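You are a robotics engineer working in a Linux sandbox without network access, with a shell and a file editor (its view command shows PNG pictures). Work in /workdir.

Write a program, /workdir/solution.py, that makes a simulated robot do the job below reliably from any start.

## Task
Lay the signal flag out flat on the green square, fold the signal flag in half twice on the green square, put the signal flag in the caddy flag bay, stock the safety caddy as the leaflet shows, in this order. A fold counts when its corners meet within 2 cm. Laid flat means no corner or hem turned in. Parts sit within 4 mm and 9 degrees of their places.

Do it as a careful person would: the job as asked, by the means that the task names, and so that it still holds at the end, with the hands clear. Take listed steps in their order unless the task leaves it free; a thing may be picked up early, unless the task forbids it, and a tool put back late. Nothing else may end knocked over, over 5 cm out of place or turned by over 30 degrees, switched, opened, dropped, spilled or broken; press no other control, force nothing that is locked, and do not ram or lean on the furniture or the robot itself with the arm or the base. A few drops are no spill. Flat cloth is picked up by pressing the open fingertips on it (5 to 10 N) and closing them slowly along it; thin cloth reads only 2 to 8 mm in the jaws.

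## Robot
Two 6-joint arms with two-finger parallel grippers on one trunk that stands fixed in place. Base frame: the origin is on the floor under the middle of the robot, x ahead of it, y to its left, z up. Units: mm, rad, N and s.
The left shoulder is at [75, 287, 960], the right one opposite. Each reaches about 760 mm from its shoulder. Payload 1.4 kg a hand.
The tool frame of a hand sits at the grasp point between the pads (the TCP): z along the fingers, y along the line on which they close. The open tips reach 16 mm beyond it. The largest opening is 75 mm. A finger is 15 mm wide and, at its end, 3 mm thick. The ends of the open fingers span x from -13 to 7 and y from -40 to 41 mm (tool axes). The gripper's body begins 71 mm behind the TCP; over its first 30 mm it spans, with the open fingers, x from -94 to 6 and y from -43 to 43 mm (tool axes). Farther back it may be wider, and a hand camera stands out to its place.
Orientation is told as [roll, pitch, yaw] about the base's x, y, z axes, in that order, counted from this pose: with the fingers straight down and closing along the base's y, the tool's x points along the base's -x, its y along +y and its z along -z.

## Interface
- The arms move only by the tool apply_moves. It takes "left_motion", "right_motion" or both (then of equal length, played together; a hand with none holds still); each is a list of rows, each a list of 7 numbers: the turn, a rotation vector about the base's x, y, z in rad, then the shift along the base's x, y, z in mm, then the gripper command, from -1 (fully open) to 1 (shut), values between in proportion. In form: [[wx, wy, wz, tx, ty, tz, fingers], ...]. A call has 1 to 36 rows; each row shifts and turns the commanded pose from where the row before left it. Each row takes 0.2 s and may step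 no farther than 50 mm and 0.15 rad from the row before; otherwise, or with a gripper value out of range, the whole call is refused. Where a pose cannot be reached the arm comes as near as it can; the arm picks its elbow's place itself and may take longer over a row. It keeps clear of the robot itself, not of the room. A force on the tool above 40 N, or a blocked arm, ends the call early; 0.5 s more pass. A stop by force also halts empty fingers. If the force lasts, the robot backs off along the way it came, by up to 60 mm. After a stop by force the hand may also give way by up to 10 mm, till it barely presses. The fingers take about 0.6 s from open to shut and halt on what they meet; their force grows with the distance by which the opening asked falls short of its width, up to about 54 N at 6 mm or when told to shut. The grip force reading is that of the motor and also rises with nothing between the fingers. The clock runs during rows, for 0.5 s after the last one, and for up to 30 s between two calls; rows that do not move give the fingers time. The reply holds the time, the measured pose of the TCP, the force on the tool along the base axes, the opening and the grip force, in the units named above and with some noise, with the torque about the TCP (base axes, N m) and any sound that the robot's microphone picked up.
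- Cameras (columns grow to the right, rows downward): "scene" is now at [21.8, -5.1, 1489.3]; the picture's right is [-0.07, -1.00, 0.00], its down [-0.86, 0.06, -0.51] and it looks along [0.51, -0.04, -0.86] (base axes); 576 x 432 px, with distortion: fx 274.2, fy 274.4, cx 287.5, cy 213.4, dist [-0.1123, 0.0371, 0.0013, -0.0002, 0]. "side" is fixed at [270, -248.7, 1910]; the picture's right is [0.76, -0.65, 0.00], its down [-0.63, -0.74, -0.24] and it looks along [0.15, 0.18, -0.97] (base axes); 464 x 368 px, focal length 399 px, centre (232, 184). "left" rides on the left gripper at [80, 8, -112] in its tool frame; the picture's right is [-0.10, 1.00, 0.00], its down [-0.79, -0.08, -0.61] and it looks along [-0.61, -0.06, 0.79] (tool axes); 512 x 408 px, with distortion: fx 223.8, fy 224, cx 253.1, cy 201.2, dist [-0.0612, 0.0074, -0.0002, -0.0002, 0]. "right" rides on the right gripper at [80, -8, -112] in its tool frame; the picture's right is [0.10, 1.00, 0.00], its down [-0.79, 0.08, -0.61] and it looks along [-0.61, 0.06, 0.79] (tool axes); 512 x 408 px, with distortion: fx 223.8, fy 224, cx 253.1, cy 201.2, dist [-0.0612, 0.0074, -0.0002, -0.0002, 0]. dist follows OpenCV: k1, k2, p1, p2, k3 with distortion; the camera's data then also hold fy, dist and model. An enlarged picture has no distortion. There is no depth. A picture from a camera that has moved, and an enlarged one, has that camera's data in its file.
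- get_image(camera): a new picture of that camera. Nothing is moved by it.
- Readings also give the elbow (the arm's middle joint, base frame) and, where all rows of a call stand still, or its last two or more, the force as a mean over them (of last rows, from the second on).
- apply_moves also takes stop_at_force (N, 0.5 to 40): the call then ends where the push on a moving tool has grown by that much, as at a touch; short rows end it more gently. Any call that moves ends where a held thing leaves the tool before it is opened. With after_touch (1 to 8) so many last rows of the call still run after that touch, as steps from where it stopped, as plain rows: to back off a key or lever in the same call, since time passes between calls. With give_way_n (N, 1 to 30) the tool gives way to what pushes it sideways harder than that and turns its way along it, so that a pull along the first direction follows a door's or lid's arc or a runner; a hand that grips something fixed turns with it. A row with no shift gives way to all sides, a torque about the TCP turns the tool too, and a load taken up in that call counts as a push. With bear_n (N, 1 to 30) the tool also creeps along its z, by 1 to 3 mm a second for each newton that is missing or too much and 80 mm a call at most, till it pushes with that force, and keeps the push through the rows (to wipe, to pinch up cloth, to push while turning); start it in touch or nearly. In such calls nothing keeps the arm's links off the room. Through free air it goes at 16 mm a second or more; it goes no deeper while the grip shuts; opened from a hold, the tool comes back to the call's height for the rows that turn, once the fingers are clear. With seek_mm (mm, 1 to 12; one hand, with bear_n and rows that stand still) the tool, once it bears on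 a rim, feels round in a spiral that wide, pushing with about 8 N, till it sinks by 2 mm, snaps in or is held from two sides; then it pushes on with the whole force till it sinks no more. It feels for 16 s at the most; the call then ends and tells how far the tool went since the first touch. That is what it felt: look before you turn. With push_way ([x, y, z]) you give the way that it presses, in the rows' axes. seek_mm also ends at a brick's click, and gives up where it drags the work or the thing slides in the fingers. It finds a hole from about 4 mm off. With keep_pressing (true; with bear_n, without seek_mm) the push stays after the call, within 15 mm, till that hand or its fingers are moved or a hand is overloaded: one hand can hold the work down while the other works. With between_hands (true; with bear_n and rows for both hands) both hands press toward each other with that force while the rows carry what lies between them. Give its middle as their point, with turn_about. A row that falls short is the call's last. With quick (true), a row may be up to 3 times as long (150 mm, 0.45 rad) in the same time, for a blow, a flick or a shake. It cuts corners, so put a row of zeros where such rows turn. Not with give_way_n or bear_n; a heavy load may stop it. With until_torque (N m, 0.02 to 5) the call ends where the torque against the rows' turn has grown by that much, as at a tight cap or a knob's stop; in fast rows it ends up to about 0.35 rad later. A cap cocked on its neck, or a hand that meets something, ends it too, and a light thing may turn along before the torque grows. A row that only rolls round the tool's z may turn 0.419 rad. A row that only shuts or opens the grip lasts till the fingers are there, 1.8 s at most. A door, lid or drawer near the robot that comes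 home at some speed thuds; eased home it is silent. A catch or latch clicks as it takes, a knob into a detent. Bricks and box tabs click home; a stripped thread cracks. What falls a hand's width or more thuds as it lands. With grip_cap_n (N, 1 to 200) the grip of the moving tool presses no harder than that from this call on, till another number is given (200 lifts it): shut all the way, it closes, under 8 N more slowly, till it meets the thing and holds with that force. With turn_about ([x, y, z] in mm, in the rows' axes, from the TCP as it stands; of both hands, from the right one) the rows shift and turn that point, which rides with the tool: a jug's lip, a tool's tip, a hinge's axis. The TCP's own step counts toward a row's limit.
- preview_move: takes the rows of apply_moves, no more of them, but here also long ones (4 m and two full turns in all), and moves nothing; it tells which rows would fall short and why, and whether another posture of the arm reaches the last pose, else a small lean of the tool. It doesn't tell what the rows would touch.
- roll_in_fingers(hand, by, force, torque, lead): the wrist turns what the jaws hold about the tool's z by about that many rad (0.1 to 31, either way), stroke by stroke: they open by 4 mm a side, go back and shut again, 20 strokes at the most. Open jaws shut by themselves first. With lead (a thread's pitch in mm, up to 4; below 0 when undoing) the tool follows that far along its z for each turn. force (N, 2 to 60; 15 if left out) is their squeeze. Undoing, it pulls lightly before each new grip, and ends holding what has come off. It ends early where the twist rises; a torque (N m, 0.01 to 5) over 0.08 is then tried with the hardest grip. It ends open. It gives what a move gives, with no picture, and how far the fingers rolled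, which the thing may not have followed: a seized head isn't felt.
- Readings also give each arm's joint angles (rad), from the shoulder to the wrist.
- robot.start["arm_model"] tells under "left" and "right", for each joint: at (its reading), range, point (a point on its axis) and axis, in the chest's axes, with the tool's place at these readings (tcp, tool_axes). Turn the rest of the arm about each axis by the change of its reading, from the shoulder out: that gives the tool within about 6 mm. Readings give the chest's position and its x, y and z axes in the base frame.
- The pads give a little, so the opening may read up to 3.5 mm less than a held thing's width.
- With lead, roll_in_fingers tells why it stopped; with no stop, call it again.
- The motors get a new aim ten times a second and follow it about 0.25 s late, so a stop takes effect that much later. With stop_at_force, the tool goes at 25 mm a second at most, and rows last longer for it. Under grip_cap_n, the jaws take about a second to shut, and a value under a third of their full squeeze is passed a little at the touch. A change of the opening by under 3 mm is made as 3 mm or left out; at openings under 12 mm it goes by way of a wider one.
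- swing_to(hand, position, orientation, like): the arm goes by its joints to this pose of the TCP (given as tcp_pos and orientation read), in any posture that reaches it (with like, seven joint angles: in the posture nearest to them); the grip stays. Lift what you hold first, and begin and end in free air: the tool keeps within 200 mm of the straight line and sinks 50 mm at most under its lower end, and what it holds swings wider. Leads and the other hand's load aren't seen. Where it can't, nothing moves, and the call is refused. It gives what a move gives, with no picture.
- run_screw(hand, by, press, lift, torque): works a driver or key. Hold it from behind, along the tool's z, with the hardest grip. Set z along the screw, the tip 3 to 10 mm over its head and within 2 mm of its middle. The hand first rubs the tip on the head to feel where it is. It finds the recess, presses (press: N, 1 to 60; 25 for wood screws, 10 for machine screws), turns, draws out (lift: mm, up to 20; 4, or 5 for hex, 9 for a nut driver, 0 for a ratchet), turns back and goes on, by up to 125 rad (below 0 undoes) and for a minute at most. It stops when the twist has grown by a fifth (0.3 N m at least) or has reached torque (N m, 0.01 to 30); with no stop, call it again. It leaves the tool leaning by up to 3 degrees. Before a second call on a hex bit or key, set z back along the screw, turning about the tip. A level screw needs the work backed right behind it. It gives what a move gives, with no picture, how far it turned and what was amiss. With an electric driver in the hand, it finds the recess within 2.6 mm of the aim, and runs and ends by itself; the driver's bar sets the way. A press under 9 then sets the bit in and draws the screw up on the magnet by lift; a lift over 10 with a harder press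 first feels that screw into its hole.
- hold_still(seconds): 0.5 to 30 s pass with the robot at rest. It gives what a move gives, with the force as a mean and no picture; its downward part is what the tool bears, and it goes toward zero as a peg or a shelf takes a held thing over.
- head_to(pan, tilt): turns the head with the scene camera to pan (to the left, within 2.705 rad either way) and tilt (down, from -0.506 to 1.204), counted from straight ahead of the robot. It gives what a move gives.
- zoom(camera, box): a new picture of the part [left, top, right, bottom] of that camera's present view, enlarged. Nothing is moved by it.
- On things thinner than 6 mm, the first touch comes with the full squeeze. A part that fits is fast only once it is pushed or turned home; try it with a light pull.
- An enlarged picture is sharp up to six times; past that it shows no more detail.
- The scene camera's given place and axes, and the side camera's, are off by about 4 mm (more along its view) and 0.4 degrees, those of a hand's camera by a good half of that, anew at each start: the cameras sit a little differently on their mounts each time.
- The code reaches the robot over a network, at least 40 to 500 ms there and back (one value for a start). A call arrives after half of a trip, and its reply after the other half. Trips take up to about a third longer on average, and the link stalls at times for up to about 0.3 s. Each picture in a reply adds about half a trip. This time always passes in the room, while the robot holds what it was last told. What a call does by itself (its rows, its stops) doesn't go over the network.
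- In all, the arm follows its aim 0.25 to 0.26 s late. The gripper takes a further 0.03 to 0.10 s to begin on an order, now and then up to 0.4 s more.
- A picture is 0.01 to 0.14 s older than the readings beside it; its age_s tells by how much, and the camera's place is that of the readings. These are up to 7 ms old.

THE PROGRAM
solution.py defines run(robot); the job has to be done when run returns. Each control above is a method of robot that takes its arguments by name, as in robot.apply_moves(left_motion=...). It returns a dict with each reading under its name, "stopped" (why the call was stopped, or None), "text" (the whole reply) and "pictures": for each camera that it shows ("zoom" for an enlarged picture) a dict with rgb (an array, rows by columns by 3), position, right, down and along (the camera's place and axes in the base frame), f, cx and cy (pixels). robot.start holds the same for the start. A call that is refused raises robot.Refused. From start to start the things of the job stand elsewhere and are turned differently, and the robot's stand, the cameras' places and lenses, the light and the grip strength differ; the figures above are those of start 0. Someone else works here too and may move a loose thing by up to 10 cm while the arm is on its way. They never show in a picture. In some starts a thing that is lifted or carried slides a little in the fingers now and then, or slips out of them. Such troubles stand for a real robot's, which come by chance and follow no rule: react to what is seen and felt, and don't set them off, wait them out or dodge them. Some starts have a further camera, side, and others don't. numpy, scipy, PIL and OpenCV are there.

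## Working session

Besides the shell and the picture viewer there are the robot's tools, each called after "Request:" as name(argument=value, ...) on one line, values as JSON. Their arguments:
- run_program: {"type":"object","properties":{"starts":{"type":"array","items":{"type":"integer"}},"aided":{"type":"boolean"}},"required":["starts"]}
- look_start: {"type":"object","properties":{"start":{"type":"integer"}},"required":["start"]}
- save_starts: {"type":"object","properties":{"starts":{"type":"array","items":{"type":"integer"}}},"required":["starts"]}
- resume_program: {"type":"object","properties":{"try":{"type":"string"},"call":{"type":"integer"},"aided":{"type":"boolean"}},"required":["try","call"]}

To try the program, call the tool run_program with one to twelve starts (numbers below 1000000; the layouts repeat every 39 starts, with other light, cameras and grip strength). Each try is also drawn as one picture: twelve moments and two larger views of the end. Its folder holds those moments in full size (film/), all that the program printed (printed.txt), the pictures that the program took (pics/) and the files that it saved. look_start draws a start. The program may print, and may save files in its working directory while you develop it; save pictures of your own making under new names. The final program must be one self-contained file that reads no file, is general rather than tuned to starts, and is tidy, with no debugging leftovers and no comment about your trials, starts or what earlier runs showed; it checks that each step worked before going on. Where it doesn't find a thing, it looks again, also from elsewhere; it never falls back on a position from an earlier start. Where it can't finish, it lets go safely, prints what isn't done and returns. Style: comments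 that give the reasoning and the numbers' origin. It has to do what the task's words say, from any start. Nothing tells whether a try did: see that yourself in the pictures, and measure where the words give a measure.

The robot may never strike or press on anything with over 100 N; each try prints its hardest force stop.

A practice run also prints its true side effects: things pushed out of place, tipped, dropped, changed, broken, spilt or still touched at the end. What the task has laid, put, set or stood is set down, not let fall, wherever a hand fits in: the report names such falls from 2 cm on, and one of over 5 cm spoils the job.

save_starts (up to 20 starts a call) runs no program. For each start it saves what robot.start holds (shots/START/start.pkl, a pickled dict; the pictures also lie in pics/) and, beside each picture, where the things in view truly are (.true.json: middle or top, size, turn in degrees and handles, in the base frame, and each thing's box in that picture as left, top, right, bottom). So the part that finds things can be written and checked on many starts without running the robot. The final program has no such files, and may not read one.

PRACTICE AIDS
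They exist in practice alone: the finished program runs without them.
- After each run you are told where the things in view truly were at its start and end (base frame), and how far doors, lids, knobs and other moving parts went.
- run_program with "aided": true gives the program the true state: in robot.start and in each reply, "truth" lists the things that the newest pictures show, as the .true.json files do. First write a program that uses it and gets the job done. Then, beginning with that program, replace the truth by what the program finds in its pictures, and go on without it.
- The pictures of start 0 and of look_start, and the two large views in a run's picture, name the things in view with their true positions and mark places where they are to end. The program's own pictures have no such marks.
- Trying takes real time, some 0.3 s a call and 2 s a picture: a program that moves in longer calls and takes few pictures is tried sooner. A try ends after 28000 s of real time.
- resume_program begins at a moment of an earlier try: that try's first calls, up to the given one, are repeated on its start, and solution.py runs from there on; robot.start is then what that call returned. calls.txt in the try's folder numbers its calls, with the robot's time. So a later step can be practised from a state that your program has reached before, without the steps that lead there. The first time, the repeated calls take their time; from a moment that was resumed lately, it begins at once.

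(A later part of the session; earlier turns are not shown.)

```bash
cd /workdir; cat src/20_arm.py
```

```text
# ---------------------------------------------------------------------------
# The arms
# ---------------------------------------------------------------------------
# Links and joint ranges as robot.start["arm_model"] gives them. The angles used here are
# azimuth, shoulder, elbow, wrist pitch, wrist roll and spin, all 0 with the upper arm
# upright, the forearm level and the fingers straight down.
ARM_BASE = {"left": np.array([60.0, 300.0, 960.0]), "right": np.array([60.0, -300.0, 960.0])}
LINKS = np.array([[20.0, 0, 0], [0, 0, 264.0], [245.0, 0, 60.0], [0, 0, -74.0], [-44.0, 0, -166.3]])
JOINT_LOW = np.array([-2.5, -1.536, -1.33, -3.107, -1.536, -2.059])   # -1.33: elbow straight
JOINT_HIGH = np.array([2.5, 2.059, 1.483, -0.035, 1.536, 2.059])
FINGERS_DOWN = np.diag([-1.0, 1.0, -1.0])
FULL_GAP = 75.0
TIP_IN_TOOL = np.array([-3.0, 0.0, 16.0])     # midway between the fingertips


def tool_axes(yaw, tilt=0.0, spin=0.0):
    """Fingers down, leaned forward by tilt along the heading yaw, and spun about their axis."""
    return turn([0, 0, yaw]) @ turn([0, -tilt, 0]) @ turn([0, 0, spin]) @ FINGERS_DOWN


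def tcp_for(tip, R):
    """The TCP's place that puts the fingertips at a point."""
    return tip - R @ TIP_IN_TOOL


def chain(side, q):
    """Places of shoulder, elbow, the two wrist joints and the TCP, and the tool's axes."""
    turns = [[0, 0, q[0]], [0, q[1], 0], [0, q[2], 0], [0, q[3], 0]]
    p, R, points = ARM_BASE[side], np.eye(3), []
    for step, link in zip([*map(turn, turns), turn([q[4], 0, 0]) @ turn([0, 0, q[5]])], LINKS):
        R = R @ step
        p = p + R @ link
        points.append(p)
    return np.array(points), R @ FINGERS_DOWN


def joint_angles(side, p, R):
    """Elbow-up angles for a TCP pose; the elbow is left straight where it is out of reach."""
    wrist = p - R @ FINGERS_DOWN @ LINKS[4] - ARM_BASE[side]
    azimuth = heading(wrist)
    m = turn([0, 0, -azimuth]) @ R @ FINGERS_DOWN
    pitch, roll = math.atan2(m[0, 2], m[2, 2]), -math.asin(np.clip(m[1, 2], -1, 1))
    spin = math.atan2(m[1, 0], m[1, 1])
    out = math.hypot(*wrist[:2]) - LINKS[0, 0] - LINKS[3, 2] * math.sin(pitch)
    rise = wrist[2] - LINKS[3, 2] * math.cos(pitch)
    upper, fore, span = LINKS[1, 2], length(LINKS[2]), math.hypot(out, rise)
    at_shoulder = math.acos(np.clip((upper ** 2 + span ** 2 - fore ** 2) / (2 * upper * span), -1, 1))
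    at_elbow = math.acos(np.clip((upper ** 2 + fore ** 2 - span ** 2) / (2 * upper * fore), -1, 1))
    shoulder = math.atan2(out, rise) - at_shoulder
    elbow = math.pi / 2 + math.atan2(LINKS[2, 2], LINKS[2, 0]) - at_elbow
    return np.array([azimuth, shoulder, elbow, pitch - shoulder - elbow, roll, spin])


class Calibration:
    """How the true pose of a hand differs from its reading, learnt from its camera.

    The 21 numbers: zero errors of the six joints, sag of the three that bear weight, and a
    turn and shift each at the tool and at the arm's base."""

    SPREAD = np.r_[[0.015] * 3, [0.06] * 3, [0.002, 0.003, 0.012],
                   [0.015] * 3, [5.0] * 3, [0.006] * 3, [18.0] * 3]
    # Play in the joints: how well a pose repeats (rad, mm).
    PLAY = np.r_[[0.003] * 3, [0.8] * 3]

    def __init__(self, side):
        self.side, self.x, self.sightings = side, np.zeros(21), []

    def posture(self, p, R):
        """What the model needs of a reading: joint angles, levers of the weight, pose."""
        q = joint_angles(self.side, p, R)
        points, axes = chain(self.side, q)
        out = (points - points[0])[:, :2] @ toward(q[0]) / 100
        hand = 0.7 * out[3] + 0.3 * out[4]      # about where the hand's weight acts
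        levers = np.array([1.1 * out[1] + 0.6 * out[2] + 1.5 * hand,
                           0.6 * (out[2] - out[1]) + 1.5 * (hand - out[1]), 1.5 * (hand - out[2])])
        return q, levers, p - points[4], turn(turn_of(R @ axes.T))

    def predict(self, x, posture):
        q, levers, rest_p, rest_R = posture
        points, R = chain(self.side, q + x[:6] + np.r_[0, x[6:9] * levers, 0, 0])
        p, R = points[4] + rest_p + R @ x[12:15], rest_R @ R @ turn(x[9:12])
        base, lean = ARM_BASE[self.side], turn(x[15:18])
        return base + lean @ (p - base) + x[18:], lean @ R

    def true(self, p, R):
        return self.predict(self.x, self.posture(p, R))

    def reading(self, p, R):
        """The reading at which the hand truly has this pose."""
        read_p, read_R = p, turn(turn_of(R))
        for _ in range(4):
            got_p, got_R = self.true(read_p, read_R)
            read_p, read_R = read_p + p - got_p, turn(turn_of(R @ got_R.T)) @ read_R
        return read_p, read_R

    def learn(self, read, true, information):
        """Add a sighting: the reading, the true pose, and how firmly the picture fixed that
        pose (information matrix of a turn about the TCP and a shift)."""
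        softened = information - information @ np.linalg.solve(
            information + np.diag(self.PLAY ** -2), information)
        values, vectors = np.linalg.eigh(softened)
        weights = (vectors * np.sqrt(np.maximum(values, 0))).T
        self.sightings = self.sightings[-59:] + [(self.posture(*read), true, weights)]

        def misses(scaled):
            rows = [scaled]
            for posture, (true_p, true_R), weights in self.sightings:
                p, R = self.predict(scaled * self.SPREAD, posture)
                rows.append(weights @ np.r_[cv2.Rodrigues(R @ true_R.T)[0].ravel(), p - true_p])
            return np.concatenate(rows)

        self.x = self.SPREAD * least_squares(misses, self.x / self.SPREAD, loss="soft_l1",
                                             f_scale=2.5, max_nfev=6).x


class Arm:
    """One arm. Poses passed in and out are true poses; readings stay inside."""

    def __init__(self, robot, side):
        self.robot, self.side = robot, side
        self.calibration = Calibration(side)
        self.note(robot.start)
        self.aim = self.read            # the commanded pose, which rows go on from
        self.opening = self.gap
        self.lens = View(robot.start["pictures"][side])
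        self.mount = self.read[1].T @ (self.lens.p - self.read[0]), self.read[1].T @ self.lens.R

    def note(self, reply):
        def value(name):
            return np.array(reply[f"{self.side}_{name}"], float)

        axes = Rotation.from_euler("xyz", value("orientation")).as_matrix() @ FINGERS_DOWN
        self.read = value("tcp_pos"), axes
        self.gap, self.force = float(value("finger_gap")), value("wrist_force")
        self.torque = value("ft_torque")
        if f"{self.side}_mean force" in reply:
            self.force = value("mean force")

    @property
    def pose(self):
        return self.calibration.true(*self.read)

    @property
    def aimed(self):
        return self.calibration.true(*self.aim)

    def azimuth(self, p):
        return heading(p[:2] - ARM_BASE[self.side][:2])

    def slack(self, p, R):
        """How far (rad) the joints stay from their limits at a pose; not over 0 if out of reach."""
        q = joint_angles(self.side, *self.calibration.reading(p, R))
        room = np.minimum(q - JOINT_LOW, JOINT_HIGH - q)
        # A straightening elbow loses reach and stiffness long before its limit.
        return float(min(room.min(), 0.3 * (q[2] - JOINT_LOW[2])))

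    def leaned(self, p, R, pivot=TIP_IN_TOOL, slack=0.1):
        """The pose itself if it is well in reach. Else the tool leans forward about a point
        of its own, just far enough: that brings the wrist nearer and unbends it."""
        azimuth = self.azimuth(p)
        axis = np.array([math.sin(azimuth), -math.cos(azimuth), 0])
        best = (-np.inf, p, R)
        for angle in np.radians(np.arange(0, 80, 1.5)):
            axes = turn(axis * angle) @ R
            spot = p + (R - axes) @ pivot
            room = self.slack(spot, axes)
            if room > best[0]:
                best = (room, spot, axes)
            if room > slack:
                break
        return best[1:]

    def level_axes(self, spots, closing):
        """The most upright, least spun axes that reach all these spots on the bench with both
        fingertips level, closing along a heading."""
        yaws = sorted((closing - math.pi / 2, closing + math.pi / 2),
                      key=lambda yaw: abs(wrap(yaw - self.azimuth(spots[0]))))
        choices = [tool_axes(yaw, tilt) for tilt in np.radians(np.arange(0, 46, 3)) for yaw in yaws]
        return max(choices, key=lambda R: min(0.13, *(
            self.slack(tcp_for(at_height(xy, 5), R), R) for xy in spots)))

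    def row(self, pose, opening):
        """The row that takes the commanded pose to this reading."""
        (p, R), fingers = pose, np.clip(1 - 2 * opening / FULL_GAP, -1, 1)
        row = [*turn_of(R @ self.aim[1].T), *(p - self.aim[0]), fingers]
        self.aim, self.opening = pose, opening
        return [float(value) for value in row]

    def play(self, poses, openings=None, **options):
        return play({self: (poses, openings or [self.opening] * len(poses))}, **options)

    def follow(self, way, opening=None, **options):
        return follow({self: way}, openings=None if opening is None else {self: opening}, **options)

    def sweep(self, start, goal, parts=6):
        """Poses from start to goal on an arc round the arm's base. The wrist joints go
        straight from one angle to the other, so none runs into its limit on the way."""
        ends = []
        for p, R in (start, goal):
            q = joint_angles(self.side, p, R)
            offset = p - ARM_BASE[self.side]
            ends.append(np.r_[heading(offset), length(offset[:2]), p[2], q[0], q[1:4].sum(), q[4:]])
        way = []
        for share in np.arange(1, parts + 1) / parts:
            bearing, out, z, azimuth, pitch, roll, spin = ends[0] + share * (ends[1] - ends[0])
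            R = turn([0, 0, azimuth]) @ turn([0, pitch, 0]) @ turn([roll, 0, 0]) @ turn([0, 0, spin])
            way.append((np.r_[ARM_BASE[self.side][:2] + out * toward(bearing), z], R @ FINGERS_DOWN))
        return way

    def go(self, p, R, **options):
        return self.follow([(np.asarray(p, float), R)], **options)

    def travel(self, p, R, opening=None, clear=90.0):
        """Rise until the fingertips are so far over the bench, swing across, and go to a pose."""
        start, axes = self.aimed
        z = TABLE + clear + TIP_IN_TOOL[2]
        start, above = (np.r_[spot[:2], max(spot[2], z)] for spot in (start, p))
        parts = math.ceil(length(above - start) / 90 + 0.01)
        return self.follow([(start, axes), *self.sweep((start, axes), (above, R), parts), (p, R)],
                           step=48, opening=opening)

    def shift(self, by, step=10.0, rest=0, **options):
        return ease({self: by}, max(1, math.ceil(length(by) / step)), rest=rest, **options)

    def fingers(self, opening, rows=4, rest=2, **options):
        openings = list(np.linspace(self.opening, opening, rows + 1)[1:]) + [opening] * rest
        return self.play([self.aim] * len(openings), openings, **options)

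    def rest(self, seconds=0.5):
        self.note(self.robot.hold_still(seconds=seconds))

    @property
    def tip(self):
        p, R = self.pose
        return p + R @ TIP_IN_TOOL

    def resume_from_reading(self):
        """In free air, after a call that moved the command by itself."""
        self.aim = self.read[0], self.aim[1]

    def settle(self, p, R, tolerance=1.5, tries=3):
        """Friction leaves the hand up to 4 mm from its command: steer that out."""
        goal_p, goal_R = self.calibration.reading(np.asarray(p, float), R)
        for _ in range(tries):
            off, twist = goal_p - self.read[0], turn_of(goal_R @ self.read[1].T)
            if length(off) < tolerance and length(twist) < 0.02:
                break
            off, twist = off * min(1, 15 / (length(off) + 1e-9)), np.clip(twist, -0.05, 0.05)
            self.play([(self.aim[0] + 0.8 * off, turn(0.6 * twist) @ self.aim[1])] * 3)

    def camera_pose(self, p, R):
        return p + R @ self.mount[0], R @ self.mount[1]

    def hand_pose(self, view):
        R = view.R @ self.mount[1].T
        return view.p - R @ self.mount[0], R


def between(a, b, share):
    """The pose at a share of the straight way from pose a to pose b."""
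    return a[0] + (b[0] - a[0]) * share, turn(turn_of(b[1] @ a[1].T) * share) @ a[1]


def divide(a, b, step):
    """Rows that take some arms from poses a to poses b, at most step mm a row. A row may
    turn 0.15 rad; slow moves turn more slowly too."""
    count = max(max(length(b[arm][0] - a[arm][0]) / step,
                    length(turn_of(b[arm][1] @ a[arm][1].T)) / min(0.14, step / 120)) for arm in a)
    count = max(1, math.ceil(count))
    return [{arm: between(a[arm], b[arm], k / count) for arm in a} for k in range(1, count + 1)]


def play(plans, longest=49.0, **options):
    """Run arms together through their readings and openings, {arm: (poses, openings)}.
    Gives why they stopped early, or None."""
    rows, last = [], {arm: arm.aim for arm in plans}
    for k in range(len(next(iter(plans.values()))[0])):
        goal = {arm: poses[k] for arm, (poses, _) in plans.items()}
        rows += [{arm: (row[arm], plans[arm][1][k]) for arm in plans} for row in divide(last, goal, longest)]
        last = goal
    for first in range(0, len(rows), 36):
        part = rows[first:first + 36]
        motions = {f"{arm.side}_motion": [arm.row(*row[arm]) for row in part] for arm in plans}
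        reply = next(iter(plans)).robot.apply_moves(**motions, **options)
        why = reply["stopped"] or ("out of reach" if "out of reach" in reply["text"] else None)
        for arm in plans:
            arm.note(reply)
            if why:
                # The command now lies about as far along the rows as the tool got.
                _, R = min((row[arm][0] for row in part), key=lambda pose: length(pose[0] - arm.read[0]))
                arm.aim = arm.read[0], R if length(turn_of(R @ arm.read[1].T)) < 0.04 else arm.read[1]
        if why:
            LOG("STOPPED", why)
            return why
    return None


def ease(shifts, rows, opening=None, rest=1, **options):
    """Shift the commands of some arms evenly over some rows, and their openings with them."""
    shares = np.r_[np.arange(1, rows + 1) / rows, np.ones(rest)]
    return play({arm: ([(arm.aim[0] + k * np.asarray(by, float), arm.aim[1]) for k in shares],
                       [arm.opening + (0 if opening is None else k * (opening - arm.opening)) for k in shares])
                 for arm, by in shifts.items()}, **options)


def follow(ways, step=40.0, openings=None, rest=0, **options):
    """Take arms together through equally many true poses, at most step mm a row, leaning a
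    tool where it would be out of reach; then stand still for some rows."""
    at, rows = {arm: arm.aimed for arm in ways}, []
    for poses in zip(*ways.values()):
        goal = dict(zip(ways, poses))
        rows += [{arm: arm.calibration.reading(*arm.leaned(*row[arm], slack=0.07)) for arm in ways}
                 for row in divide(at, goal, step)]
        at = goal
    rows += rows[-1:] * rest
    return play({arm: ([row[arm] for row in rows], [(openings or {}).get(arm, arm.opening)] * len(rows))
                 for arm in ways}, longest=min(49.0, 1.5 * step), **options)
```

```bash
cd /workdir; cat src/30_bench.py src/40_flag.py
```

```text
# ---------------------------------------------------------------------------
# The bench as the cameras show it
# ---------------------------------------------------------------------------
# What the gripper hides from its own camera at any opening, as (right, down) over depth.
GRIPPER_IN_VIEW = np.array([[-0.36, -0.2], [0.36, -0.2], [0.95, 0.35], [0.95, 1.2], [-0.95, 1.2], [-0.95, 0.35]])


class Bench:
    """Knows where the green square and the caddy are, and takes calibrated pictures."""

    def __init__(self, robot):
        self.robot = robot
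        self.left, self.right = Arm(robot, "left"), Arm(robot, "right")
        self.head_error = np.zeros(6)
        self.square = self.caddy = self.head = self.gaze = None

    def park(self, arm):
        """Lift a hand and take it to the side, out of the head camera's view of the bench."""
        spot = np.array([110.0, 620.0 if arm is self.left else -620.0, TABLE + 240])
        if length(arm.aimed[0] - spot) > 10:
            arm.travel(spot, tool_axes(arm.azimuth(spot), 0.25), clear=110 if arm is self.left else 190)

    def mounted(self, view):
        """A head picture, its pose corrected for how the camera sits on its mount."""
        return view.nudged(np.r_[view.R @ self.head_error[:3], view.R @ self.head_error[3:]])

    def face(self, pan, tilt=1.0):
        if self.gaze != (pan, tilt):
            self.gaze = pan, tilt
            self.robot.head_to(pan=pan, tilt=tilt)
            self.left.rest()        # a picture may be 0.14 s older than the pose told with it

    def overview(self):
        self.head = self.mounted(View(self.robot.get_image(camera="scene")["pictures"]["scene"]))
        return self.head

    def enlarge(self, camera, wide, points):
        """An enlarged picture of the part of a camera's wide view that holds the points."""
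        uv = wide.project(np.reshape(points, (-1, 3)))
        half = np.minimum(np.maximum(np.ptp(uv, axis=0) / 2 + 4, 24), wide.size / 2)
        middle = np.clip((uv.min(0) + uv.max(0)) / 2, half, wide.size - half)
        box = [int(v) for v in (*(middle - half), *(middle + half))]
        return View(self.robot.zoom(camera=camera, box=box)["pictures"]["zoom"])

    def close_up(self, points):
        """An enlarged picture of these points from the head, its pose corrected."""
        return self.mounted(self.enlarge("scene", self.head, points))

    @staticmethod
    def spot_square(view):
        plan = Plan(view, (100, -800), (900, 800), 0, 5.0)
        green, wood = plan.mask(GREEN), plan.mask(WOOD)
        pose, score = plan.best_match(
            [(green, lambda own: 2.0 * within(own, SQUARE) - within(own, SQUARE, 40)),
             (wood, lambda own: -1.0 * within(own, SQUARE))], np.radians(np.arange(-88, 92, 2)), 330)
        # The flag hides up to three quarters of it.
        return pose if score > 0.12 * np.prod(SQUARE) else None

    @staticmethod
    def spot_caddy(view):
        plan = Plan(view, (100, -800), (900, 800), FOAM, 5.0)
        foam_size, foam_middle = (122, 224), (95, 0)

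        def rim(own):
            return within(own, CADDY, 2) & ~within(own, foam_size, 0, foam_middle)

        pose, score = plan.best_match(
            [(plan.mask(ORANGE), lambda own: 1.0 * rim(own)),
             (plan.mask(DARK), lambda own: 1.0 * within(own, foam_size, 0, foam_middle)),
             (plan.mask(WOOD, GREEN), lambda own: -1.0 * within(own, CADDY))],
            np.radians(np.arange(-180, 180, 3)), 210)
        return pose if score > 0.3 * np.prod(CADDY) else None

    def survey(self):
        """Find square and caddy. Their known sizes on the level bench also show how the head
        camera sits on its mount (off by about 4 mm and 0.4 degrees)."""
        for pan, tilt in ((-0.12, 1.0), (0.25, 0.95), (-0.45, 0.95), (0.0, 0.75)):
            self.face(pan, tilt)
            wide = self.overview()
            square, caddy = self.spot_square(wide), self.spot_caddy(wide)
            if square is None or caddy is None:
                continue
            of_square = self.close_up(at_height(placed(square, box_corners(SQUARE, 25)), 0))
            of_caddy = self.close_up(at_height(placed(caddy, box_corners(CADDY, 30)), 20))

            def scene(x):
                return [(of_square.nudged(x), square_outline(x[6:9])),
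                        (of_caddy.nudged(x), caddy_outline(x[9:], wide.p))]

            fit = Fit(scene, np.r_[np.zeros(6), square, caddy],
                      np.r_[[0.007] * 3, [4.0] * 3, [30, 30, 0.1] * 2], reaches=(20, 14, 9, 5, 3, 2))
            if fit.agreeing > 300:
                self.head_error = np.r_[fit.x[:3] @ wide.R, fit.x[3:6] @ wide.R]
                self.square, self.caddy = fit.x[6:9], fit.x[9:]
                return
        raise Failed("the green square and the caddy were not found")

    def hand_view(self, arm, points=None):
        """A picture from a hand, enlarged if points are given, posed by the calibration.
        Also gives the hand's reading at that moment."""
        if points is None:
            view = View(self.robot.get_image(camera=arm.side)["pictures"][arm.side])
        else:
            wide = arm.lens.at(*arm.camera_pose(*arm.pose))
            view = self.enlarge(arm.side, wide, points)
        read = arm.hand_pose(view)
        return view.at(*arm.camera_pose(*arm.calibration.true(*read))), read

    def rough_turn(self, view):
        """Before any calibration a hand is off by up to 7 degrees. Try turns of its camera
        until the colours on and round square and caddy fall into place."""
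        grid = np.stack(np.meshgrid(np.arange(-240, 241, 12.0), np.arange(-240, 241, 12.0)), -1).reshape(-1, 2)
        patches = [(self.caddy, within(grid, BAY, -4, BAY_MIDDLE), FOAM, ORANGE),
                   (self.caddy, within(grid, (110, 215), 0, (95, 0)), FOAM, DARK),
                   (self.caddy, within(grid, (20, 234), 0, (180, 0)), RIM, WOOD),
                   (self.square, within(grid, SQUARE, -4) & ~within(grid, SQUARE, -30), 0, GREEN),
                   (self.square, within(grid, SQUARE, 30) & ~within(grid, SQUARE, 4), 0, WOOD)]
        points = np.vstack([at_height(placed(pose, grid[part]), height) for pose, part, height, _ in patches])
        wanted = np.concatenate([np.full(part.sum(), colour) for _, part, _, colour in patches])

        def score(twist):
            seen = sample(view.classes, view.nudged(np.r_[twist, 0, 0, 0]).project(points), smooth=False)
            return (seen == wanted).sum() - 3 * ((seen != wanted) & np.isin(seen, (WOOD, ORANGE, GREEN))).sum()

        best = np.zeros(3)
        for spacing in np.radians([2.0, 0.7]):
            ticks = spacing * np.arange(-4, 5)
            best = max(best + np.stack(np.meshgrid(ticks, ticks, ticks), -1).reshape(-1, 3), key=score)
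        return view.nudged(np.r_[best, 0, 0, 0])

    def sight(self, arm, rough=False):
        """Measure a hand's true pose against square and caddy and teach its calibration."""
        view, read = self.hand_view(arm)
        view.hide(GRIPPER_IN_VIEW * view.f + view.centre)
        if rough:
            view = self.rough_turn(view)
        outline = square_outline(self.square) + caddy_outline(self.caddy, view.p)
        tcp = arm.hand_pose(view)[0]

        def posed(x):
            return view.at(tcp + turn(x[:3]) @ (view.p - tcp) + x[3:], turn(x[:3]) @ view.R)

        spread = np.r_[[0.04] * 3, [15.0] * 3] * (1 if rough else 0.4)
        fit = Fit(lambda x: [(posed(x), outline)], np.zeros(6), spread,
                  reaches=(14, 10, 7, 5, 3, 2) if rough else (8, 5, 3, 2))
        good = fit.agreeing > max(50 if arm.calibration.sightings else 120, 0.75 * fit.found.sum())
        LOG("sight", arm.side, tcp, fit.agreeing, fit.found.sum(), np.degrees(fit.x[:3]), fit.x[3:], fit.doubt[3:])
        if good:
            arm.calibration.learn(read, arm.hand_pose(posed(fit.x)), fit.information)
        return good

    def least_tilt(self, arm, p, spin=0.0, slack=0.12):
        """The most upright tool axes with which an arm reaches a point."""
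        for tilt in np.radians(np.arange(0, 61, 5)):
            R = tool_axes(arm.azimuth(p), tilt, spin)
            if arm.slack(p, R) > slack:
                break
        return R

    def calibrate(self, arm, stations):
        """Sight the bench from stations (xy, height, spin) until the arm knows its errors."""
        for xy, height, spin in stations:
            p = at_height(xy, height)
            arm.travel(p, self.least_tilt(arm, p, spin), opening=FULL_GAP, clear=110)
            arm.rest()
            self.sight(arm, rough=len(arm.calibration.sightings) < 3)
        if len(arm.calibration.sightings) < 3:
            raise Failed(f"the {arm.side} hand's camera could not make out the bench")


# ---------------------------------------------------------------------------
# Seeing the flag
# ---------------------------------------------------------------------------
# The flag's own x runs along the hoist, from its yellow to its red end; its y points to the
# hoist. Its origin is where its middle would be if it lay flat.
HOIST = FLAG[1] / 2
BACKGROUND = [WOOD, GREEN]


def hoist_outline(pose):
    """The edges of the flag's hoist end, which lies flat whatever the fly does."""
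    def edge(a, b, inner, outer):
        return straight_edge(*at_height(placed(pose, [a, b]), 0), inner, outer, count=40)

    x, inner, end = FLAG[0] / 2, HOIST - BAND, HOIST - 200
    return (edge((x, HOIST), (-x, HOIST), [PALE], BACKGROUND)
            + edge((-x, inner), (x - 30, inner), [PALE], [YELLOW])
            + edge((-x, inner), (-x, end), [YELLOW], BACKGROUND)
            + edge((x, end), (x, inner - 20), [RED], BACKGROUND))


def spot_flag(view, low, high):
    """The flag's rough pose, from its white band with the yellow beside it; None if not there."""
    plan = Plan(view, low, high, 0, 5.0)

    def box(size, y):
        return lambda own: 1.0 * within(own + (0, HOIST - 60), size, 0, (0, y))

    def side(own, margin):
        own = own + (0, HOIST - 60)
        return 1.0 * within(own, (FLAG[0] + 2 * margin, 140), 0, (0, HOIST - 70 + margin))

    def yellow(own):
        x, y = np.moveaxis(own + (0, HOIST - 60), -1, 0)
        return side(own, 0) * (y < HOIST - BAND) * np.sign(y / FLAG[1] - x / FLAG[0])

    # The pattern is centred 60 mm inside the hoist, which keeps it small.
    pose, score = plan.best_match(
        [(plan.mask(PALE), lambda own: 2 * box((FLAG[0], BAND), HOIST - BAND / 2)(own)),
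         (plan.mask(YELLOW), yellow),
         (plan.mask(*BACKGROUND), lambda own: 0.5 * side(own, 15) - 1.5 * side(own, 0))],
        np.radians(np.arange(-180, 180, 4)), 185)
    return np.r_[placed(pose, (0, 60 - HOIST)), pose[2]] if score > 22000 else None


def cloth_mask(classes, *more):
    """The largest patch of flag colours. Red and yellow blur to orange where they meet."""
    mask = ndimage.binary_closing(np.isin(classes, (RED, YELLOW, *more)), iterations=3)
    labels, count = ndimage.label(ndimage.binary_opening(ndimage.binary_fill_holes(mask), iterations=2))
    return (labels == 1 + np.bincount(labels.ravel(), minlength=2)[1:].argmax()) & (count > 0)


class Spread:
    """The unfolded flag in a picture: its pose, and how far the cloth reaches from the hoist.
    Where that is less than the flag's length, the rest lies turned over on it as a flap."""

    def __init__(self, view, rough):
        fit = Fit(lambda pose: [(view, hoist_outline(pose))], rough, [15, 15, 0.07], reaches=(20, 12, 7))
        self.pose, self.seen = fit.x, (np.abs(fit.miss) < 4).sum() > 70
        self.xs, self.ys = np.arange(-190.0, 191, 2), np.arange(HOIST - BAND - 5, -HOIST - 45, -2)
        own = np.stack(np.meshgrid(self.xs, self.ys, indexing="ij"), -1)
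        classes = sample(view.classes, view.project(at_height(placed(self.pose, own), 0)), smooth=False)
        self.mask = cloth_mask(np.pad(classes, ((0, 0), (6, 0)), mode="edge"))[:, 6:]
        self.reaches = BAND + 4 + 2.0 * self.mask.sum(1)

        self.shortfall = FLAG[1] - min(self.reach(x) for x in range(-130, 131, 20))   # depth of the flap
        inside = np.abs(self.xs) < 125
        slope, middle = np.polyfit(self.xs[inside], HOIST - self.reaches[inside], 1)
        out = unit([slope, -1.0])

        def laid_back(points):
            return points - 2 * np.maximum((points - (0, middle)) @ out, 0)[:, None] * out

        self.flap_corner = max(laid_back(box_corners(FLAG)[2:]), key=lambda corner: corner[1])
        # The middle of the cloth's weight, and its mean distance from there.
        grid = laid_back(np.stack(np.meshgrid(*[np.linspace(-0.49, 0.49, 50)] * 2), -1).reshape(-1, 2) * FLAG)
        self.middle = grid.mean(0)
        self.radius = np.linalg.norm(grid - self.middle, axis=1).mean()

    def reach(self, x):
        return float(np.median(self.reaches[np.abs(self.xs - x) < 9]))

    def sides(self, y):
        """Own x of the two long edges at own y."""
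        rows = self.mask[:, np.abs(self.ys - y) < 9].mean(1) > 0.5
        return (self.xs[rows][0] - 1, self.xs[rows][-1] + 1) if rows.any() else (0.0, 0.0)

    @property
    def flat(self):
        # A hem that turns in takes 40 mm or more; a slight wave takes up to about 15.
        widths = [np.ptp(self.sides(y)) for y in range(-160, 151, 20)]
        return self.shortfall < 22 and min(widths) > FLAG[0] - 24


class Folded:
    """The folded flag on the square: a rectangle that lies roughly square to the bench.
    Its pose has x pointing away from the robot; size is its depth and width."""

    def __init__(self, view, low, high, height=3.0):
        plan = Plan(view, low, high, height, 1.5)
        self.classes, self.xy = plan.classes, plan.xy
        self.mask = cloth_mask(plan.classes, PALE)
        self.seen = self.mask.sum() * 1.5 ** 2 > 0.15 * np.prod(FLAG)
        if not self.seen:
            return
        points = plan.xy[self.mask]
        # Taken four times, the directions of a rectangle's sides all agree.
        slope = [ndimage.gaussian_filter(1.0 * self.mask, 4, order=order) for order in ((1, 0), (0, 1))]
        yaw = np.angle(((slope[0] + 1j * slope[1]) ** 4).sum()) / 4
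        self.pose = np.r_[points.mean(0), yaw]
        self.points = local(self.pose, points)
        self.size = np.array([np.ptp(self.span(0, 0)), np.ptp(self.span(1, 0))])

    def span(self, axis, at, width=24):
        """From where to where the cloth runs along one of its own axes, at a place on the other."""
        near = self.points[np.abs(self.points[:, 1 - axis] - at) < width / 2, axis]
        return np.percentile(near, [1, 99]) + np.array([-1, 1]) * 0.01 * np.ptp(near)
```

```bash
cd /workdir; cat src/50_cloth.py
```

```text
# ---------------------------------------------------------------------------
# Handling the flag
# ---------------------------------------------------------------------------
NEAREST_TIP = 260.0      # nearer than this, a spun hand's camera meets the robot's own deck
HOLDS_CLOTH = 0.7        # empty jaws read 0.0; two layers about 1.8
STILL = np.zeros(3)


def pressing(force):
    return {"bear_n": force, "push_way": [0, 0, -1]}


def lower(hands, opening, heights):
    """Bring fingertips over their spots, {arm: (xy, axes)}, and down by stages. Each stage
    steers out what the joints' friction left of the one before."""
    for arm, (xy, R) in hands.items():
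        arm.travel(tcp_for(at_height(xy, 60), R), R, opening)
    follow({arm: [(tcp_for(at_height(xy, heights[0] + 10), R), R)] for arm, (xy, R) in hands.items()},
           step=25, rest=2)
    for height in heights:
        ease({arm: at_height(xy, height) - arm.tip for arm, (xy, _) in hands.items()}, 3)


def press(hands, opening, force):
    lower(hands, opening, (10, -2))
    ease(dict.fromkeys(hands, STILL), 3, **pressing(force))
    LOG("down", *[x for a, (xy, R) in hands.items() for x in (a.tip - at_height(xy, 0), a.force)])


def unload(arms):
    """Rise off the bench. Pressing has moved the command, so it is taken up anew in free air."""
    ease(dict.fromkeys(arms, 22 * UP), 5)
    for arm in arms:
        arm.resume_from_reading()


def pinch(hands, opening, force):
    """Gather the cloth between pressing fingertips into a ridge, grip it and lift it a little.
    The ridge stands up in the last 19 mm; shutting these at once keeps it from slipping out."""
    for harder in (0, 2, 4):
        press(hands, opening, force + harder)
        ease(dict.fromkeys(hands, STILL), round((opening - 19) / 4), opening=19, rest=2,
             **pressing(force + harder))
        ease(dict.fromkeys(hands, STILL), 1, opening=0, rest=0)
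        unload(hands)
        LOG("pinched", *[a.gap for a in hands])
        hands = {arm: spot for arm, spot in hands.items() if arm.gap < HOLDS_CLOTH}
        if not hands:
            return
    raise Failed("the flag could not be pinched up")


def carry(ways, step=8.0):
    """Take held cloth along {arm: [(fingertip place, axes), ...]} and check that it came along."""
    follow({arm: [arm.leaned(tcp_for(tip, R), R, slack=0.08) for tip, R in way] for arm, way in ways.items()},
           step=step)
    LOG("carried", *[x for a in ways for x in (a.tip, a.gap)])
    return all(arm.gap >= HOLDS_CLOTH for arm in ways)


def upright_pose(arm, xy, R):
    """The TCP's pose with the fingertips on the bench, leaning no more than a firm arm needs."""
    return arm.leaned(tcp_for(at_height(xy, 0), R), R, slack=0.14)


def glide(ways, force):
    """Slide pressing fingertips along {arm: [(xy, axes), ...]}, a place a row."""
    plans = {}
    for arm, way in ways.items():
        z = (arm.aimed[0] + arm.aimed[1] @ TIP_IN_TOOL)[2]
        poses = [arm.calibration.reading(*arm.leaned(tcp_for(np.r_[xy, z], R), R, slack=0.14)) for xy, R in way]
        plans[arm] = poses, [arm.opening] * len(poses)
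    why = play(plans, **pressing(force))
    LOG("glided", *[x for arm, way in ways.items() for x in (arm.tip - at_height(way[-1][0], 0), arm.force)])
    return why


class Tow:
    """The flag dragged from one pose to another, on an arc, by one pressing fingertip.

    The bench's friction acts as at a radius r round the middle of the cloth's weight. On an arc of
    radius R it has no moment about a point r * r / R outside the middle, so the cloth does not
    twist under a fingertip there. A lead along the way keeps it trailing straight."""

    def __init__(self, flag, start, goal):
        self.flag, self.start, self.angle = flag, start, wrap(goal[2] - start[2])
        self.chord = placed(goal, flag.middle) - placed(start, flag.middle)
        way = heading(self.chord) - self.angle / 2 - start[2]
        offset = flag.radius ** 2 * 2 * math.sin(self.angle / 2) / max(length(self.chord), 1.0)
        # Cloth buckles when over about 100 mm of it are pushed ahead of the fingertip.
        lead = 50.0 if flag.shortfall > 45 else np.clip(min(np.array(FLAG) / 2 / (np.abs(toward(way)) + 1e-9)) - 105, 50, 70)
        self.contact = flag.middle + lead * toward(way) - offset * toward(way + math.pi / 2)
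        self.run = 8 * length(self.tip(0.125) - self.tip(0))

    def pose(self, share):
        yaw, turns = self.start[2] + share * self.angle, self.angle / (2 * math.pi)
        run = share * length(self.chord) * np.sinc(share * turns) / np.sinc(turns)
        middle = (placed(self.start, self.flag.middle)
                  + run * toward(heading(self.chord) + (share - 1) * self.angle / 2))
        return np.r_[middle - placed(np.array([0, 0, yaw]), self.flag.middle), yaw]

    def tip(self, share):
        return placed(self.pose(share), self.contact)


class Hold:
    """Pressing fingertips on points of the flag, {arm: own xy}, that slide it about."""

    FORCE = 4.0
    YAWS = {"left": -0.35, "right": 0.45}     # the hands' cameras then stand away from each other

    def __init__(self, pose, contacts, opening=0):
        self.pose, self.contacts = pose, {arm: np.array(own, float) for arm, own in contacts.items()}
        self.yaws = {arm: self.YAWS[arm.side] - pose[2] for arm in contacts}
        self.trim = 0.0
        press({arm: (xy, upright_pose(arm, xy, R)[1]) for arm, (xy, R) in self.hands(pose).items()}, opening, self.FORCE)
        self.offset = self.excess()

    def line(self):
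        """Unit vectors, in the flag's axes, that point away from the other fingertip."""
        middle = np.mean(list(self.contacts.values()), axis=0)
        return {arm: unit(own - middle) for arm, own in self.contacts.items()}

    def excess(self):
        """How much farther apart the fingertips are than their points of the flag."""
        return sum((local(self.pose, arm.tip) - self.contacts[arm]) @ out for arm, out in self.line().items())

    def hands(self, pose):
        return {arm: (placed(pose, self.contacts[arm] + out * self.trim / 2), tool_axes(pose[2] + self.yaws[arm]))
                for arm, out in self.line().items()}

    def reaches(self, pose):
        """Whether the hands get there without leaning by over 42 degrees."""
        poses = {arm: upright_pose(arm, *spot) for arm, spot in self.hands(pose).items()}
        return all(-R[2, 2] > math.cos(math.radians(42)) and arm.slack(p, R) >= 0.14 for arm, (p, R) in poses.items())

    def slide(self, goal, wider=0.0):
        """Take the flag to a pose while the fingertips draw apart by some mm. The joints' friction
        would let their distance stray by up to 10 mm, so it is steered every 12 rows."""
        start, before, after = self.pose, self.hands(self.pose), self.hands(goal)
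        goal = np.r_[goal[:2], start[2] + wrap(goal[2] - start[2])]
        count = max(math.ceil(max(length(after[arm][0] - before[arm][0]) for arm in before) / V['speed']),
                    math.ceil(abs(wider) / 2.5), 3)
        for part in np.array_split(np.arange(1, count + 1), math.ceil(count / 12)):
            correction, rows = -V['gain'] * (self.excess() - self.offset), []
            for k in part:
                for arm, out in self.line().items():
                    self.contacts[arm] += out * wider / 2 / count
                self.trim += correction / len(part)
                self.pose = start + (goal - start) * k / count
                rows.append(self.hands(self.pose))
            glide({arm: [row[arm] for row in rows] for arm in self.contacts}, self.FORCE)
            LOG("spacing", self.excess() - self.offset, self.trim)

    def spread(self, wider):
        """Draw the fingertips apart, to within a millimetre."""
        self.slide(self.pose, wider)
        for _ in range(4):
            if self.excess() - self.offset < -1:
                self.slide(self.pose)

    def wait(self, rows):
        ease(dict.fromkeys(self.contacts, STILL), rows, **pressing(self.FORCE))

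    def release(self):
        unload(list(self.contacts))


class FlagWork:
    """Flattens, folds and stows the flag. The left hand works alone unless said otherwise."""

    def __init__(self, bench):
        self.bench, self.left, self.right = bench, bench.left, bench.right

    def on_square(self, x, y, yaw=0.0):
        return np.r_[placed(self.bench.square, (x, y)), self.bench.square[2] + yaw]

    def views(self):
        """Wide pictures of the flag's side of the bench, each from another turn of the head."""
        self.bench.park(self.left)
        self.bench.park(self.right)
        for pan, tilt in ((0.25, 1.0), (-0.1, 1.0), (0.6, 0.9)):
            self.bench.face(pan, tilt)
            yield self.bench.overview()

    def look(self):
        for wide in self.views():
            rough = spot_flag(wide, self.on_square(-260, -340)[:2], self.on_square(480, 620)[:2])
            if rough is not None:
                view = self.bench.close_up(at_height(placed(rough, box_corners(FLAG, 30)), 0))
                flag = Spread(view, rough)
                DEV_spread(self.bench, view, flag)
                if flag.seen:
                    return flag
        raise Failed("the flag was not found")

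    def look_folded(self):
        corners = placed(self.bench.square, box_corners(SQUARE, 8))
        for _ in self.views():
            view = self.bench.close_up(at_height(corners, 0))
            folded = Folded(view, corners.min(0), corners.max(0))
            DEV_folded(self.bench, view, folded)
            if folded.seen:
                return folded
        raise Failed("the folded flag was not found")

    # ----- towing -----------------------------------------------------------
    def trespass(self, tow):
        """By how many mm in all a tow breaks its bounds: the fingertip on the cloth, clear of the
        flap's roll and in easy reach; the cloth on the bench, clear of caddy and leaflet."""
        flag, (x, y) = tow.flag, tow.contact
        excess = [abs(x) - 125, y - HOIST + 30, HOIST - y - flag.reach(np.clip(x, -130, 130)) + 45]
        hull = box_corners(FLAG)
        hull[2:, 1] = HOIST - flag.reach(-130), HOIST - flag.reach(130)
        for share in (0.25, 0.5, 0.75):
            x, y = local(self.bench.square, placed(tow.pose(share), hull)).T
            excess += [BENCH_FRONT - 70 - x.min(), x.max() - 340, -222 - y.min(), y.max() - BENCH_LEFT]
        for share in (0, 0.5, 1):
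            tip = tow.tip(share)
            excess += [NEAREST_TIP - tip[0], length(tip - ARM_BASE["left"][:2]) - 570]
        return np.maximum(excess, 0).sum()

    def next_tow(self, flag, goals):
        """The shortest tow to one of the goals, or else the first of two by way of another pose."""
        def cost(*tows):
            return sum(100 + tow.run + 20 * self.trespass(tow) for tow in tows)

        direct = min((Tow(flag, flag.pose, goal) for goal in goals), key=cost)
        if self.trespass(direct) == 0:
            return direct
        goal, ticks = direct.pose(1), np.r_[-180:181:45.0, -20, 20]
        stops = [np.r_[(flag.pose[:2] + goal[:2]) / 2 + (x, y), flag.pose[2] + share * direct.angle]
                 for x in ticks for y in ticks for share in (0, 0.5, 1)]
        plans = [(direct,)] + [(Tow(flag, flag.pose, stop), Tow(flag, stop, goal)) for stop in stops]
        return min(plans, key=lambda tows: cost(*tows))[0]

    def tow(self, tow):
        arm = self.left
        shares = np.linspace(0, 1, math.ceil(max(tow.run / 3.5, abs(tow.angle) / 0.05)) + 1)
        tips = [tow.tip(share) for share in shares]
        yaw = np.mean([arm.azimuth(tip) for tip in tips]) - tow.angle / 2
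        axes = [tool_axes(yaw + share * tow.angle) for share in shares]
        LOG("tow", tow.contact, tips[0], tips[-1], tow.pose(1) * [1, 1, 57.3], self.trespass(tow))
        press({arm: (tips[0], upright_pose(arm, tips[0], axes[0])[1])}, 0, 3)
        glide({arm: list(zip(tips, axes))[1:]}, 3)
        unload([arm])

    def bring(self, flag, goals, within_mm, within_degrees):
        """Tow the flag until it lies at one of the goals."""
        for _ in range(6):
            if any(length(goal[:2] - flag.pose[:2]) < within_mm
                   and abs(wrap(goal[2] - flag.pose[2])) < math.radians(within_degrees) for goal in goals):
                return flag
            self.tow(self.next_tow(flag, goals))
            flag = self.look()
        raise Failed("the flag could not be drawn into place")

    # ----- laying it flat ---------------------------------------------------
    def drop_flap(self, flag):
        """Push the flag over the bench's front edge until the flap falls open, and draw it back."""
        corner, yaw = flag.flap_corner, math.radians(V['skew'] - 90)

        def at_edge(inside):
            """The pose with the flap's corner so far inside the edge."""
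            return self.on_square(BENCH_FRONT + inside - placed(np.array([0, 0, yaw]), corner)[0], -35, yaw)

        flag = self.bring(flag, [at_edge(148)], 25, 8)
        DEV_mark(self, "edge")
        hold = Hold(flag.pose, {self.left: (0, corner[1] - V['first'])})
        hold.slide(at_edge(V['inside']))
        hold.release()
        flag = self.look()
        if V['half']:
            y = min(corner[1] + 75, HOIST - V['deep'])
            hold = Hold(flag.pose, {self.left: (-V['half'], y), self.right: (V['half'], y)})
        else:
            hold = Hold(flag.pose, {self.left: (0, corner[1] + 25)}, V['open'])
        for inside in (66, 54, 42, 30, 15, 0):
            hold.slide(at_edge(inside), -V['slack'] * (inside == 66))
            hold.wait(3)
            DEV_truth(self.bench, "push %d" % inside)
            if ROBOT.truth['signal flag']['own_corners'][2][2] < 660:
                break
        hold.wait(3)
        DEV_truth(self.bench, "hung")
        side = local(self.bench.square, hold.pose)[1]
        hold.slide(self.on_square(-170, side, -math.pi / 2))
        goals = [self.on_square(x, side, -math.pi / 2) for x in range(0, -170, -10)]
        hold.slide(next(filter(hold.reaches, goals), goals[-1]))
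        DEV_truth(self.bench, "back")
        hold.release()

    def stretch_hoist(self, flag):
        """Draw out ripples that shorten the hoist."""
        sides = flag.sides(HOIST - BAND - 12)
        slack = FLAG[0] - np.ptp(sides)
        LOG("slack", slack)
        if slack < 4:
            return flag
        hold = Hold(flag.pose, {self.left: (sides[0] + 16, HOIST - 18), self.right: (sides[1] - 16, HOIST - 18)})
        hold.spread(slack + 1)
        hold.release()
        return self.look()

    def nudge(self, start, end):
        """Slide a pressing fingertip from one spot to another."""
        arm = self.left
        R = tool_axes(arm.azimuth(start)) if V.get('narrow') is None else arm.level_axes([start, end], heading(end - start) + V['narrow'] * math.pi / 2)
        press({arm: (start, upright_pose(arm, start, R)[1])}, 0, 3)
        glide({arm: [(xy, R) for xy in np.linspace(start, end, math.ceil(length(end - start) / 2.5) + 1)[1:]]}, 3)
        unload([arm])

    def smooth_hoist(self, flag):
        """Ripples that shorten the hoist would hide where its middle is. Draw its ends outward."""
        for end, out in ((0, -1), (1, 1)):
            sides = flag.sides(HOIST - BAND - 12)
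            slack = FLAG[0] - np.ptp(sides)
            LOG("slack", slack, FLAG[0] - np.ptp(flag.sides(-160)))
            if slack > 5:
                self.nudge(*placed(flag.pose, [(sides[end] + out * run, HOIST - 16) for run in (-20, slack - 15)]))
                flag = self.look()
                DEV_mark(self, "smooth")
        return flag

    def lay_flat(self):
        flag = self.look()
        for _ in range(2):
            if flag.shortfall > 45:
                self.drop_flap(flag)
                flag = self.look()
                DEV_mark(self, "dropped")
            # Within the square, it goes toward where both hands reach it best.
            goal = self.on_square(np.clip(430 - self.bench.square[0], -8, 10), -5)
            flag = self.bring(flag, [goal], 11, 3)
            DEV_mark(self, "placed")
            if flag.shortfall < 45:
                return self.bring(self.smooth_hoist(flag), [goal], 17, 4)
        raise Failed("the flag would not lie flat")

    # ----- folding ----------------------------------------------------------
    def fold_lengthwise(self, flag):
        """Both hands pinch the long middle line at its ends and lift it, so that the halves hang
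        side by side. Drawn toward the robot as they sink, these lie down one on the other."""
        yaw, fly = flag.pose[2], HOIST - flag.reach(0) + 18
        spots = {self.left: placed(flag.pose, (np.mean(flag.sides(HOIST - BAND - 12)) + 1, HOIST - 18)),
                 self.right: placed(flag.pose, (np.mean(flag.sides(fly)) + 5, fly))}
        hands = {arm: (xy, arm.level_axes([xy], yaw)) for arm, xy in spots.items()}
        LOG("spots", *spots.values())
        pinch(hands, V['gather'], 7)
        DEV_truth(self.bench, "pinched")
        # Forward, height, and how far the fingers lean (share of 32 degrees) to lay the crease over.
        way = np.array([(0, 80, 0), (40, 135, 0.3), (90, 140, 0.7), (30, 112, 1), (-15, 80, 1),
                        (-55, 45, 1), (-90, 10, 1)])
        way[1:, 0] += max(0, 325 - min(xy[0] for xy in spots.values()) + 90) * np.minimum(way[1:, 2] / 0.7, 1)
        axis = np.r_[toward(yaw - math.pi / 2), 0] * math.radians(32)
        stretch = V['stretch'] and np.clip(FLAG[1] - flag.reach(0), 0, 20) + V['stretch']
        apart = unit(spots[self.left] - spots[self.right]) * stretch / 2
        LOG("stretch", stretch)
        ways = {arm: [(at_height(xy + side * apart + forward * toward(yaw), height), turn(lean * axis) @ R)
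                      for forward, height, lean in way] for (arm, (xy, R)), side in zip(hands.items(), (1, -1))}
        carry({arm: way[:3] for arm, way in ways.items()})
        DEV_truth(self.bench, "up")
        LOG("pull", self.left.force, self.right.force)
        held = carry({arm: way[3:] for arm, way in ways.items()})
        DEV_truth(self.bench, "laid")
        ease(dict.fromkeys(hands, 5 * UP), 4, opening=22)
        ease(dict.fromkeys(hands, np.r_[-20 * toward(yaw), 60]), 6)
        return held

    def fold_across(self, strip):
        """The strip is lifted by its middle and laid down doubled in the same way."""
        arm, yaw = self.left, strip.pose[2]
        y = strip.span(1, 0, width=100).mean() + DEV_bias()
        near, far = strip.span(0, y, width=60)
        R = tool_axes(yaw)
        # Only beside the crease does a pinch raise both layers. The ridge runs right across and
        # stays standing, so it can be taken again in its middle, from where the strip hangs square.
        start, middle = placed(strip.pose, [(near + 15, y), ((near + far) / 2 - 3, y)])
        LOG("spots", start, middle)
        pinch({arm: (start, R)}, 72, 6)
        carry({arm: [(at_height(start, 32), R)]})
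        ease({arm: STILL}, 6, opening=72)
        DEV_truth(self.bench, "ridge")
        arm.go(tcp_for(at_height(middle, 32), R), R, step=8)
        arm.shift(at_height(middle, 8) - arm.tip, step=6, rest=1)
        if V['press']:
            ease({arm: at_height(middle, -2) - arm.tip}, 3)
            ease({arm: STILL}, 3, **pressing(5))
            ease({arm: STILL}, 10, opening=19, rest=1, **pressing(5))
        else:
            ease({arm: STILL}, 8, opening=19, rest=0)
        ease({arm: STILL}, 1, opening=0, rest=0)
        if V['press']:
            unload([arm])
        DEV_truth(self.bench, "regrip")
        # A long shallow drag draws the under half out straight. It ends where the right hand
        # can reach the fold, with room for a finger between fold and caddy.
        x, square = max(-95, 300 - self.bench.square[0]), tool_axes(self.bench.square[2])
        held = carry({arm: [(at_height(middle, 180), R)]}, step=10)
        DEV_truth(self.bench, "hang")
        carry({arm: [(at_height(self.on_square(x, y), 190), square) for y in (100, 200)]}, step=20)
        way = [(160, 160), (100, 140), (20, 115), (-60, 80), (-110, 50), (-140, 20)]
        held &= carry({arm: [(at_height(self.on_square(x, y), height), square) for y, height in way]}, step=10)
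        ease({arm: STILL}, 4, opening=30)
        ease({arm: np.array([0, -10, 70])}, 6)
        return held

    def square_up(self, packet):
        """Push in what sticks out at the loose corners, first at the far edge, then at the end."""
        depth = V['depth']; V['narrow'] = V['side']
        left = packet.span(1, packet.size[0] / 2 - 25, width=40)[1]
        far = packet.span(0, left - 28, width=40)[1]
        self.nudge(*placed(packet.pose, [(far + 14, left - 30), (far - depth, left - 30)]))
        DEV_truth(self.bench, "xpush")
        self.nudge(*placed(packet.pose, [(far - depth - 12, left + 14), (far - depth - 12, left - depth)]))

    def stow(self, packet):
        """The right hand takes all four layers at the last fold: one finger pins them while the
        other sweeps the fold up against it. The packet then trails over the wall into the bay."""
        arm, opening, bite = self.right, 56, DEV_bite()
        x = packet.span(0, 0, width=100).mean()
        left = toward(packet.pose[2] + math.pi / 2)
        pin = placed(packet.pose, (x, packet.span(1, x)[0] + bite))
        spot = pin - left * (opening / 2 + 1.5)
        R = arm.level_axes([spot, pin], heading(left))
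        lower({arm: (spot, R)}, opening, (25, 12, 0))
        ease({arm: STILL}, 3, **pressing(6))
        ease({arm: np.r_[left * (opening - 19) / 2, 0]}, 10, opening=19, rest=2, **pressing(6))
        ease({arm: np.r_[left * 7, 0]}, 1, opening=0, rest=0)
        unload([arm])
        DEV_truth(self.bench, "nose")
        # Along the bay's middle line, from its left wall: y and height.
        way = [(150, 58), (112, 62), (40, 55), (-30, 40), (-76, 20)]
        caddy, upright = self.bench.caddy, tool_axes(self.bench.caddy[2])
        held = carry({arm: [(at_height(pin - 10 * left, 45), R)]
                      + [(at_height(placed(caddy, (BAY_MIDDLE[0], y)), height), upright) for y, height in way]})
        ease({arm: STILL}, 4, opening=22)
        ease({arm: 70 * UP}, 7)
        return held
```

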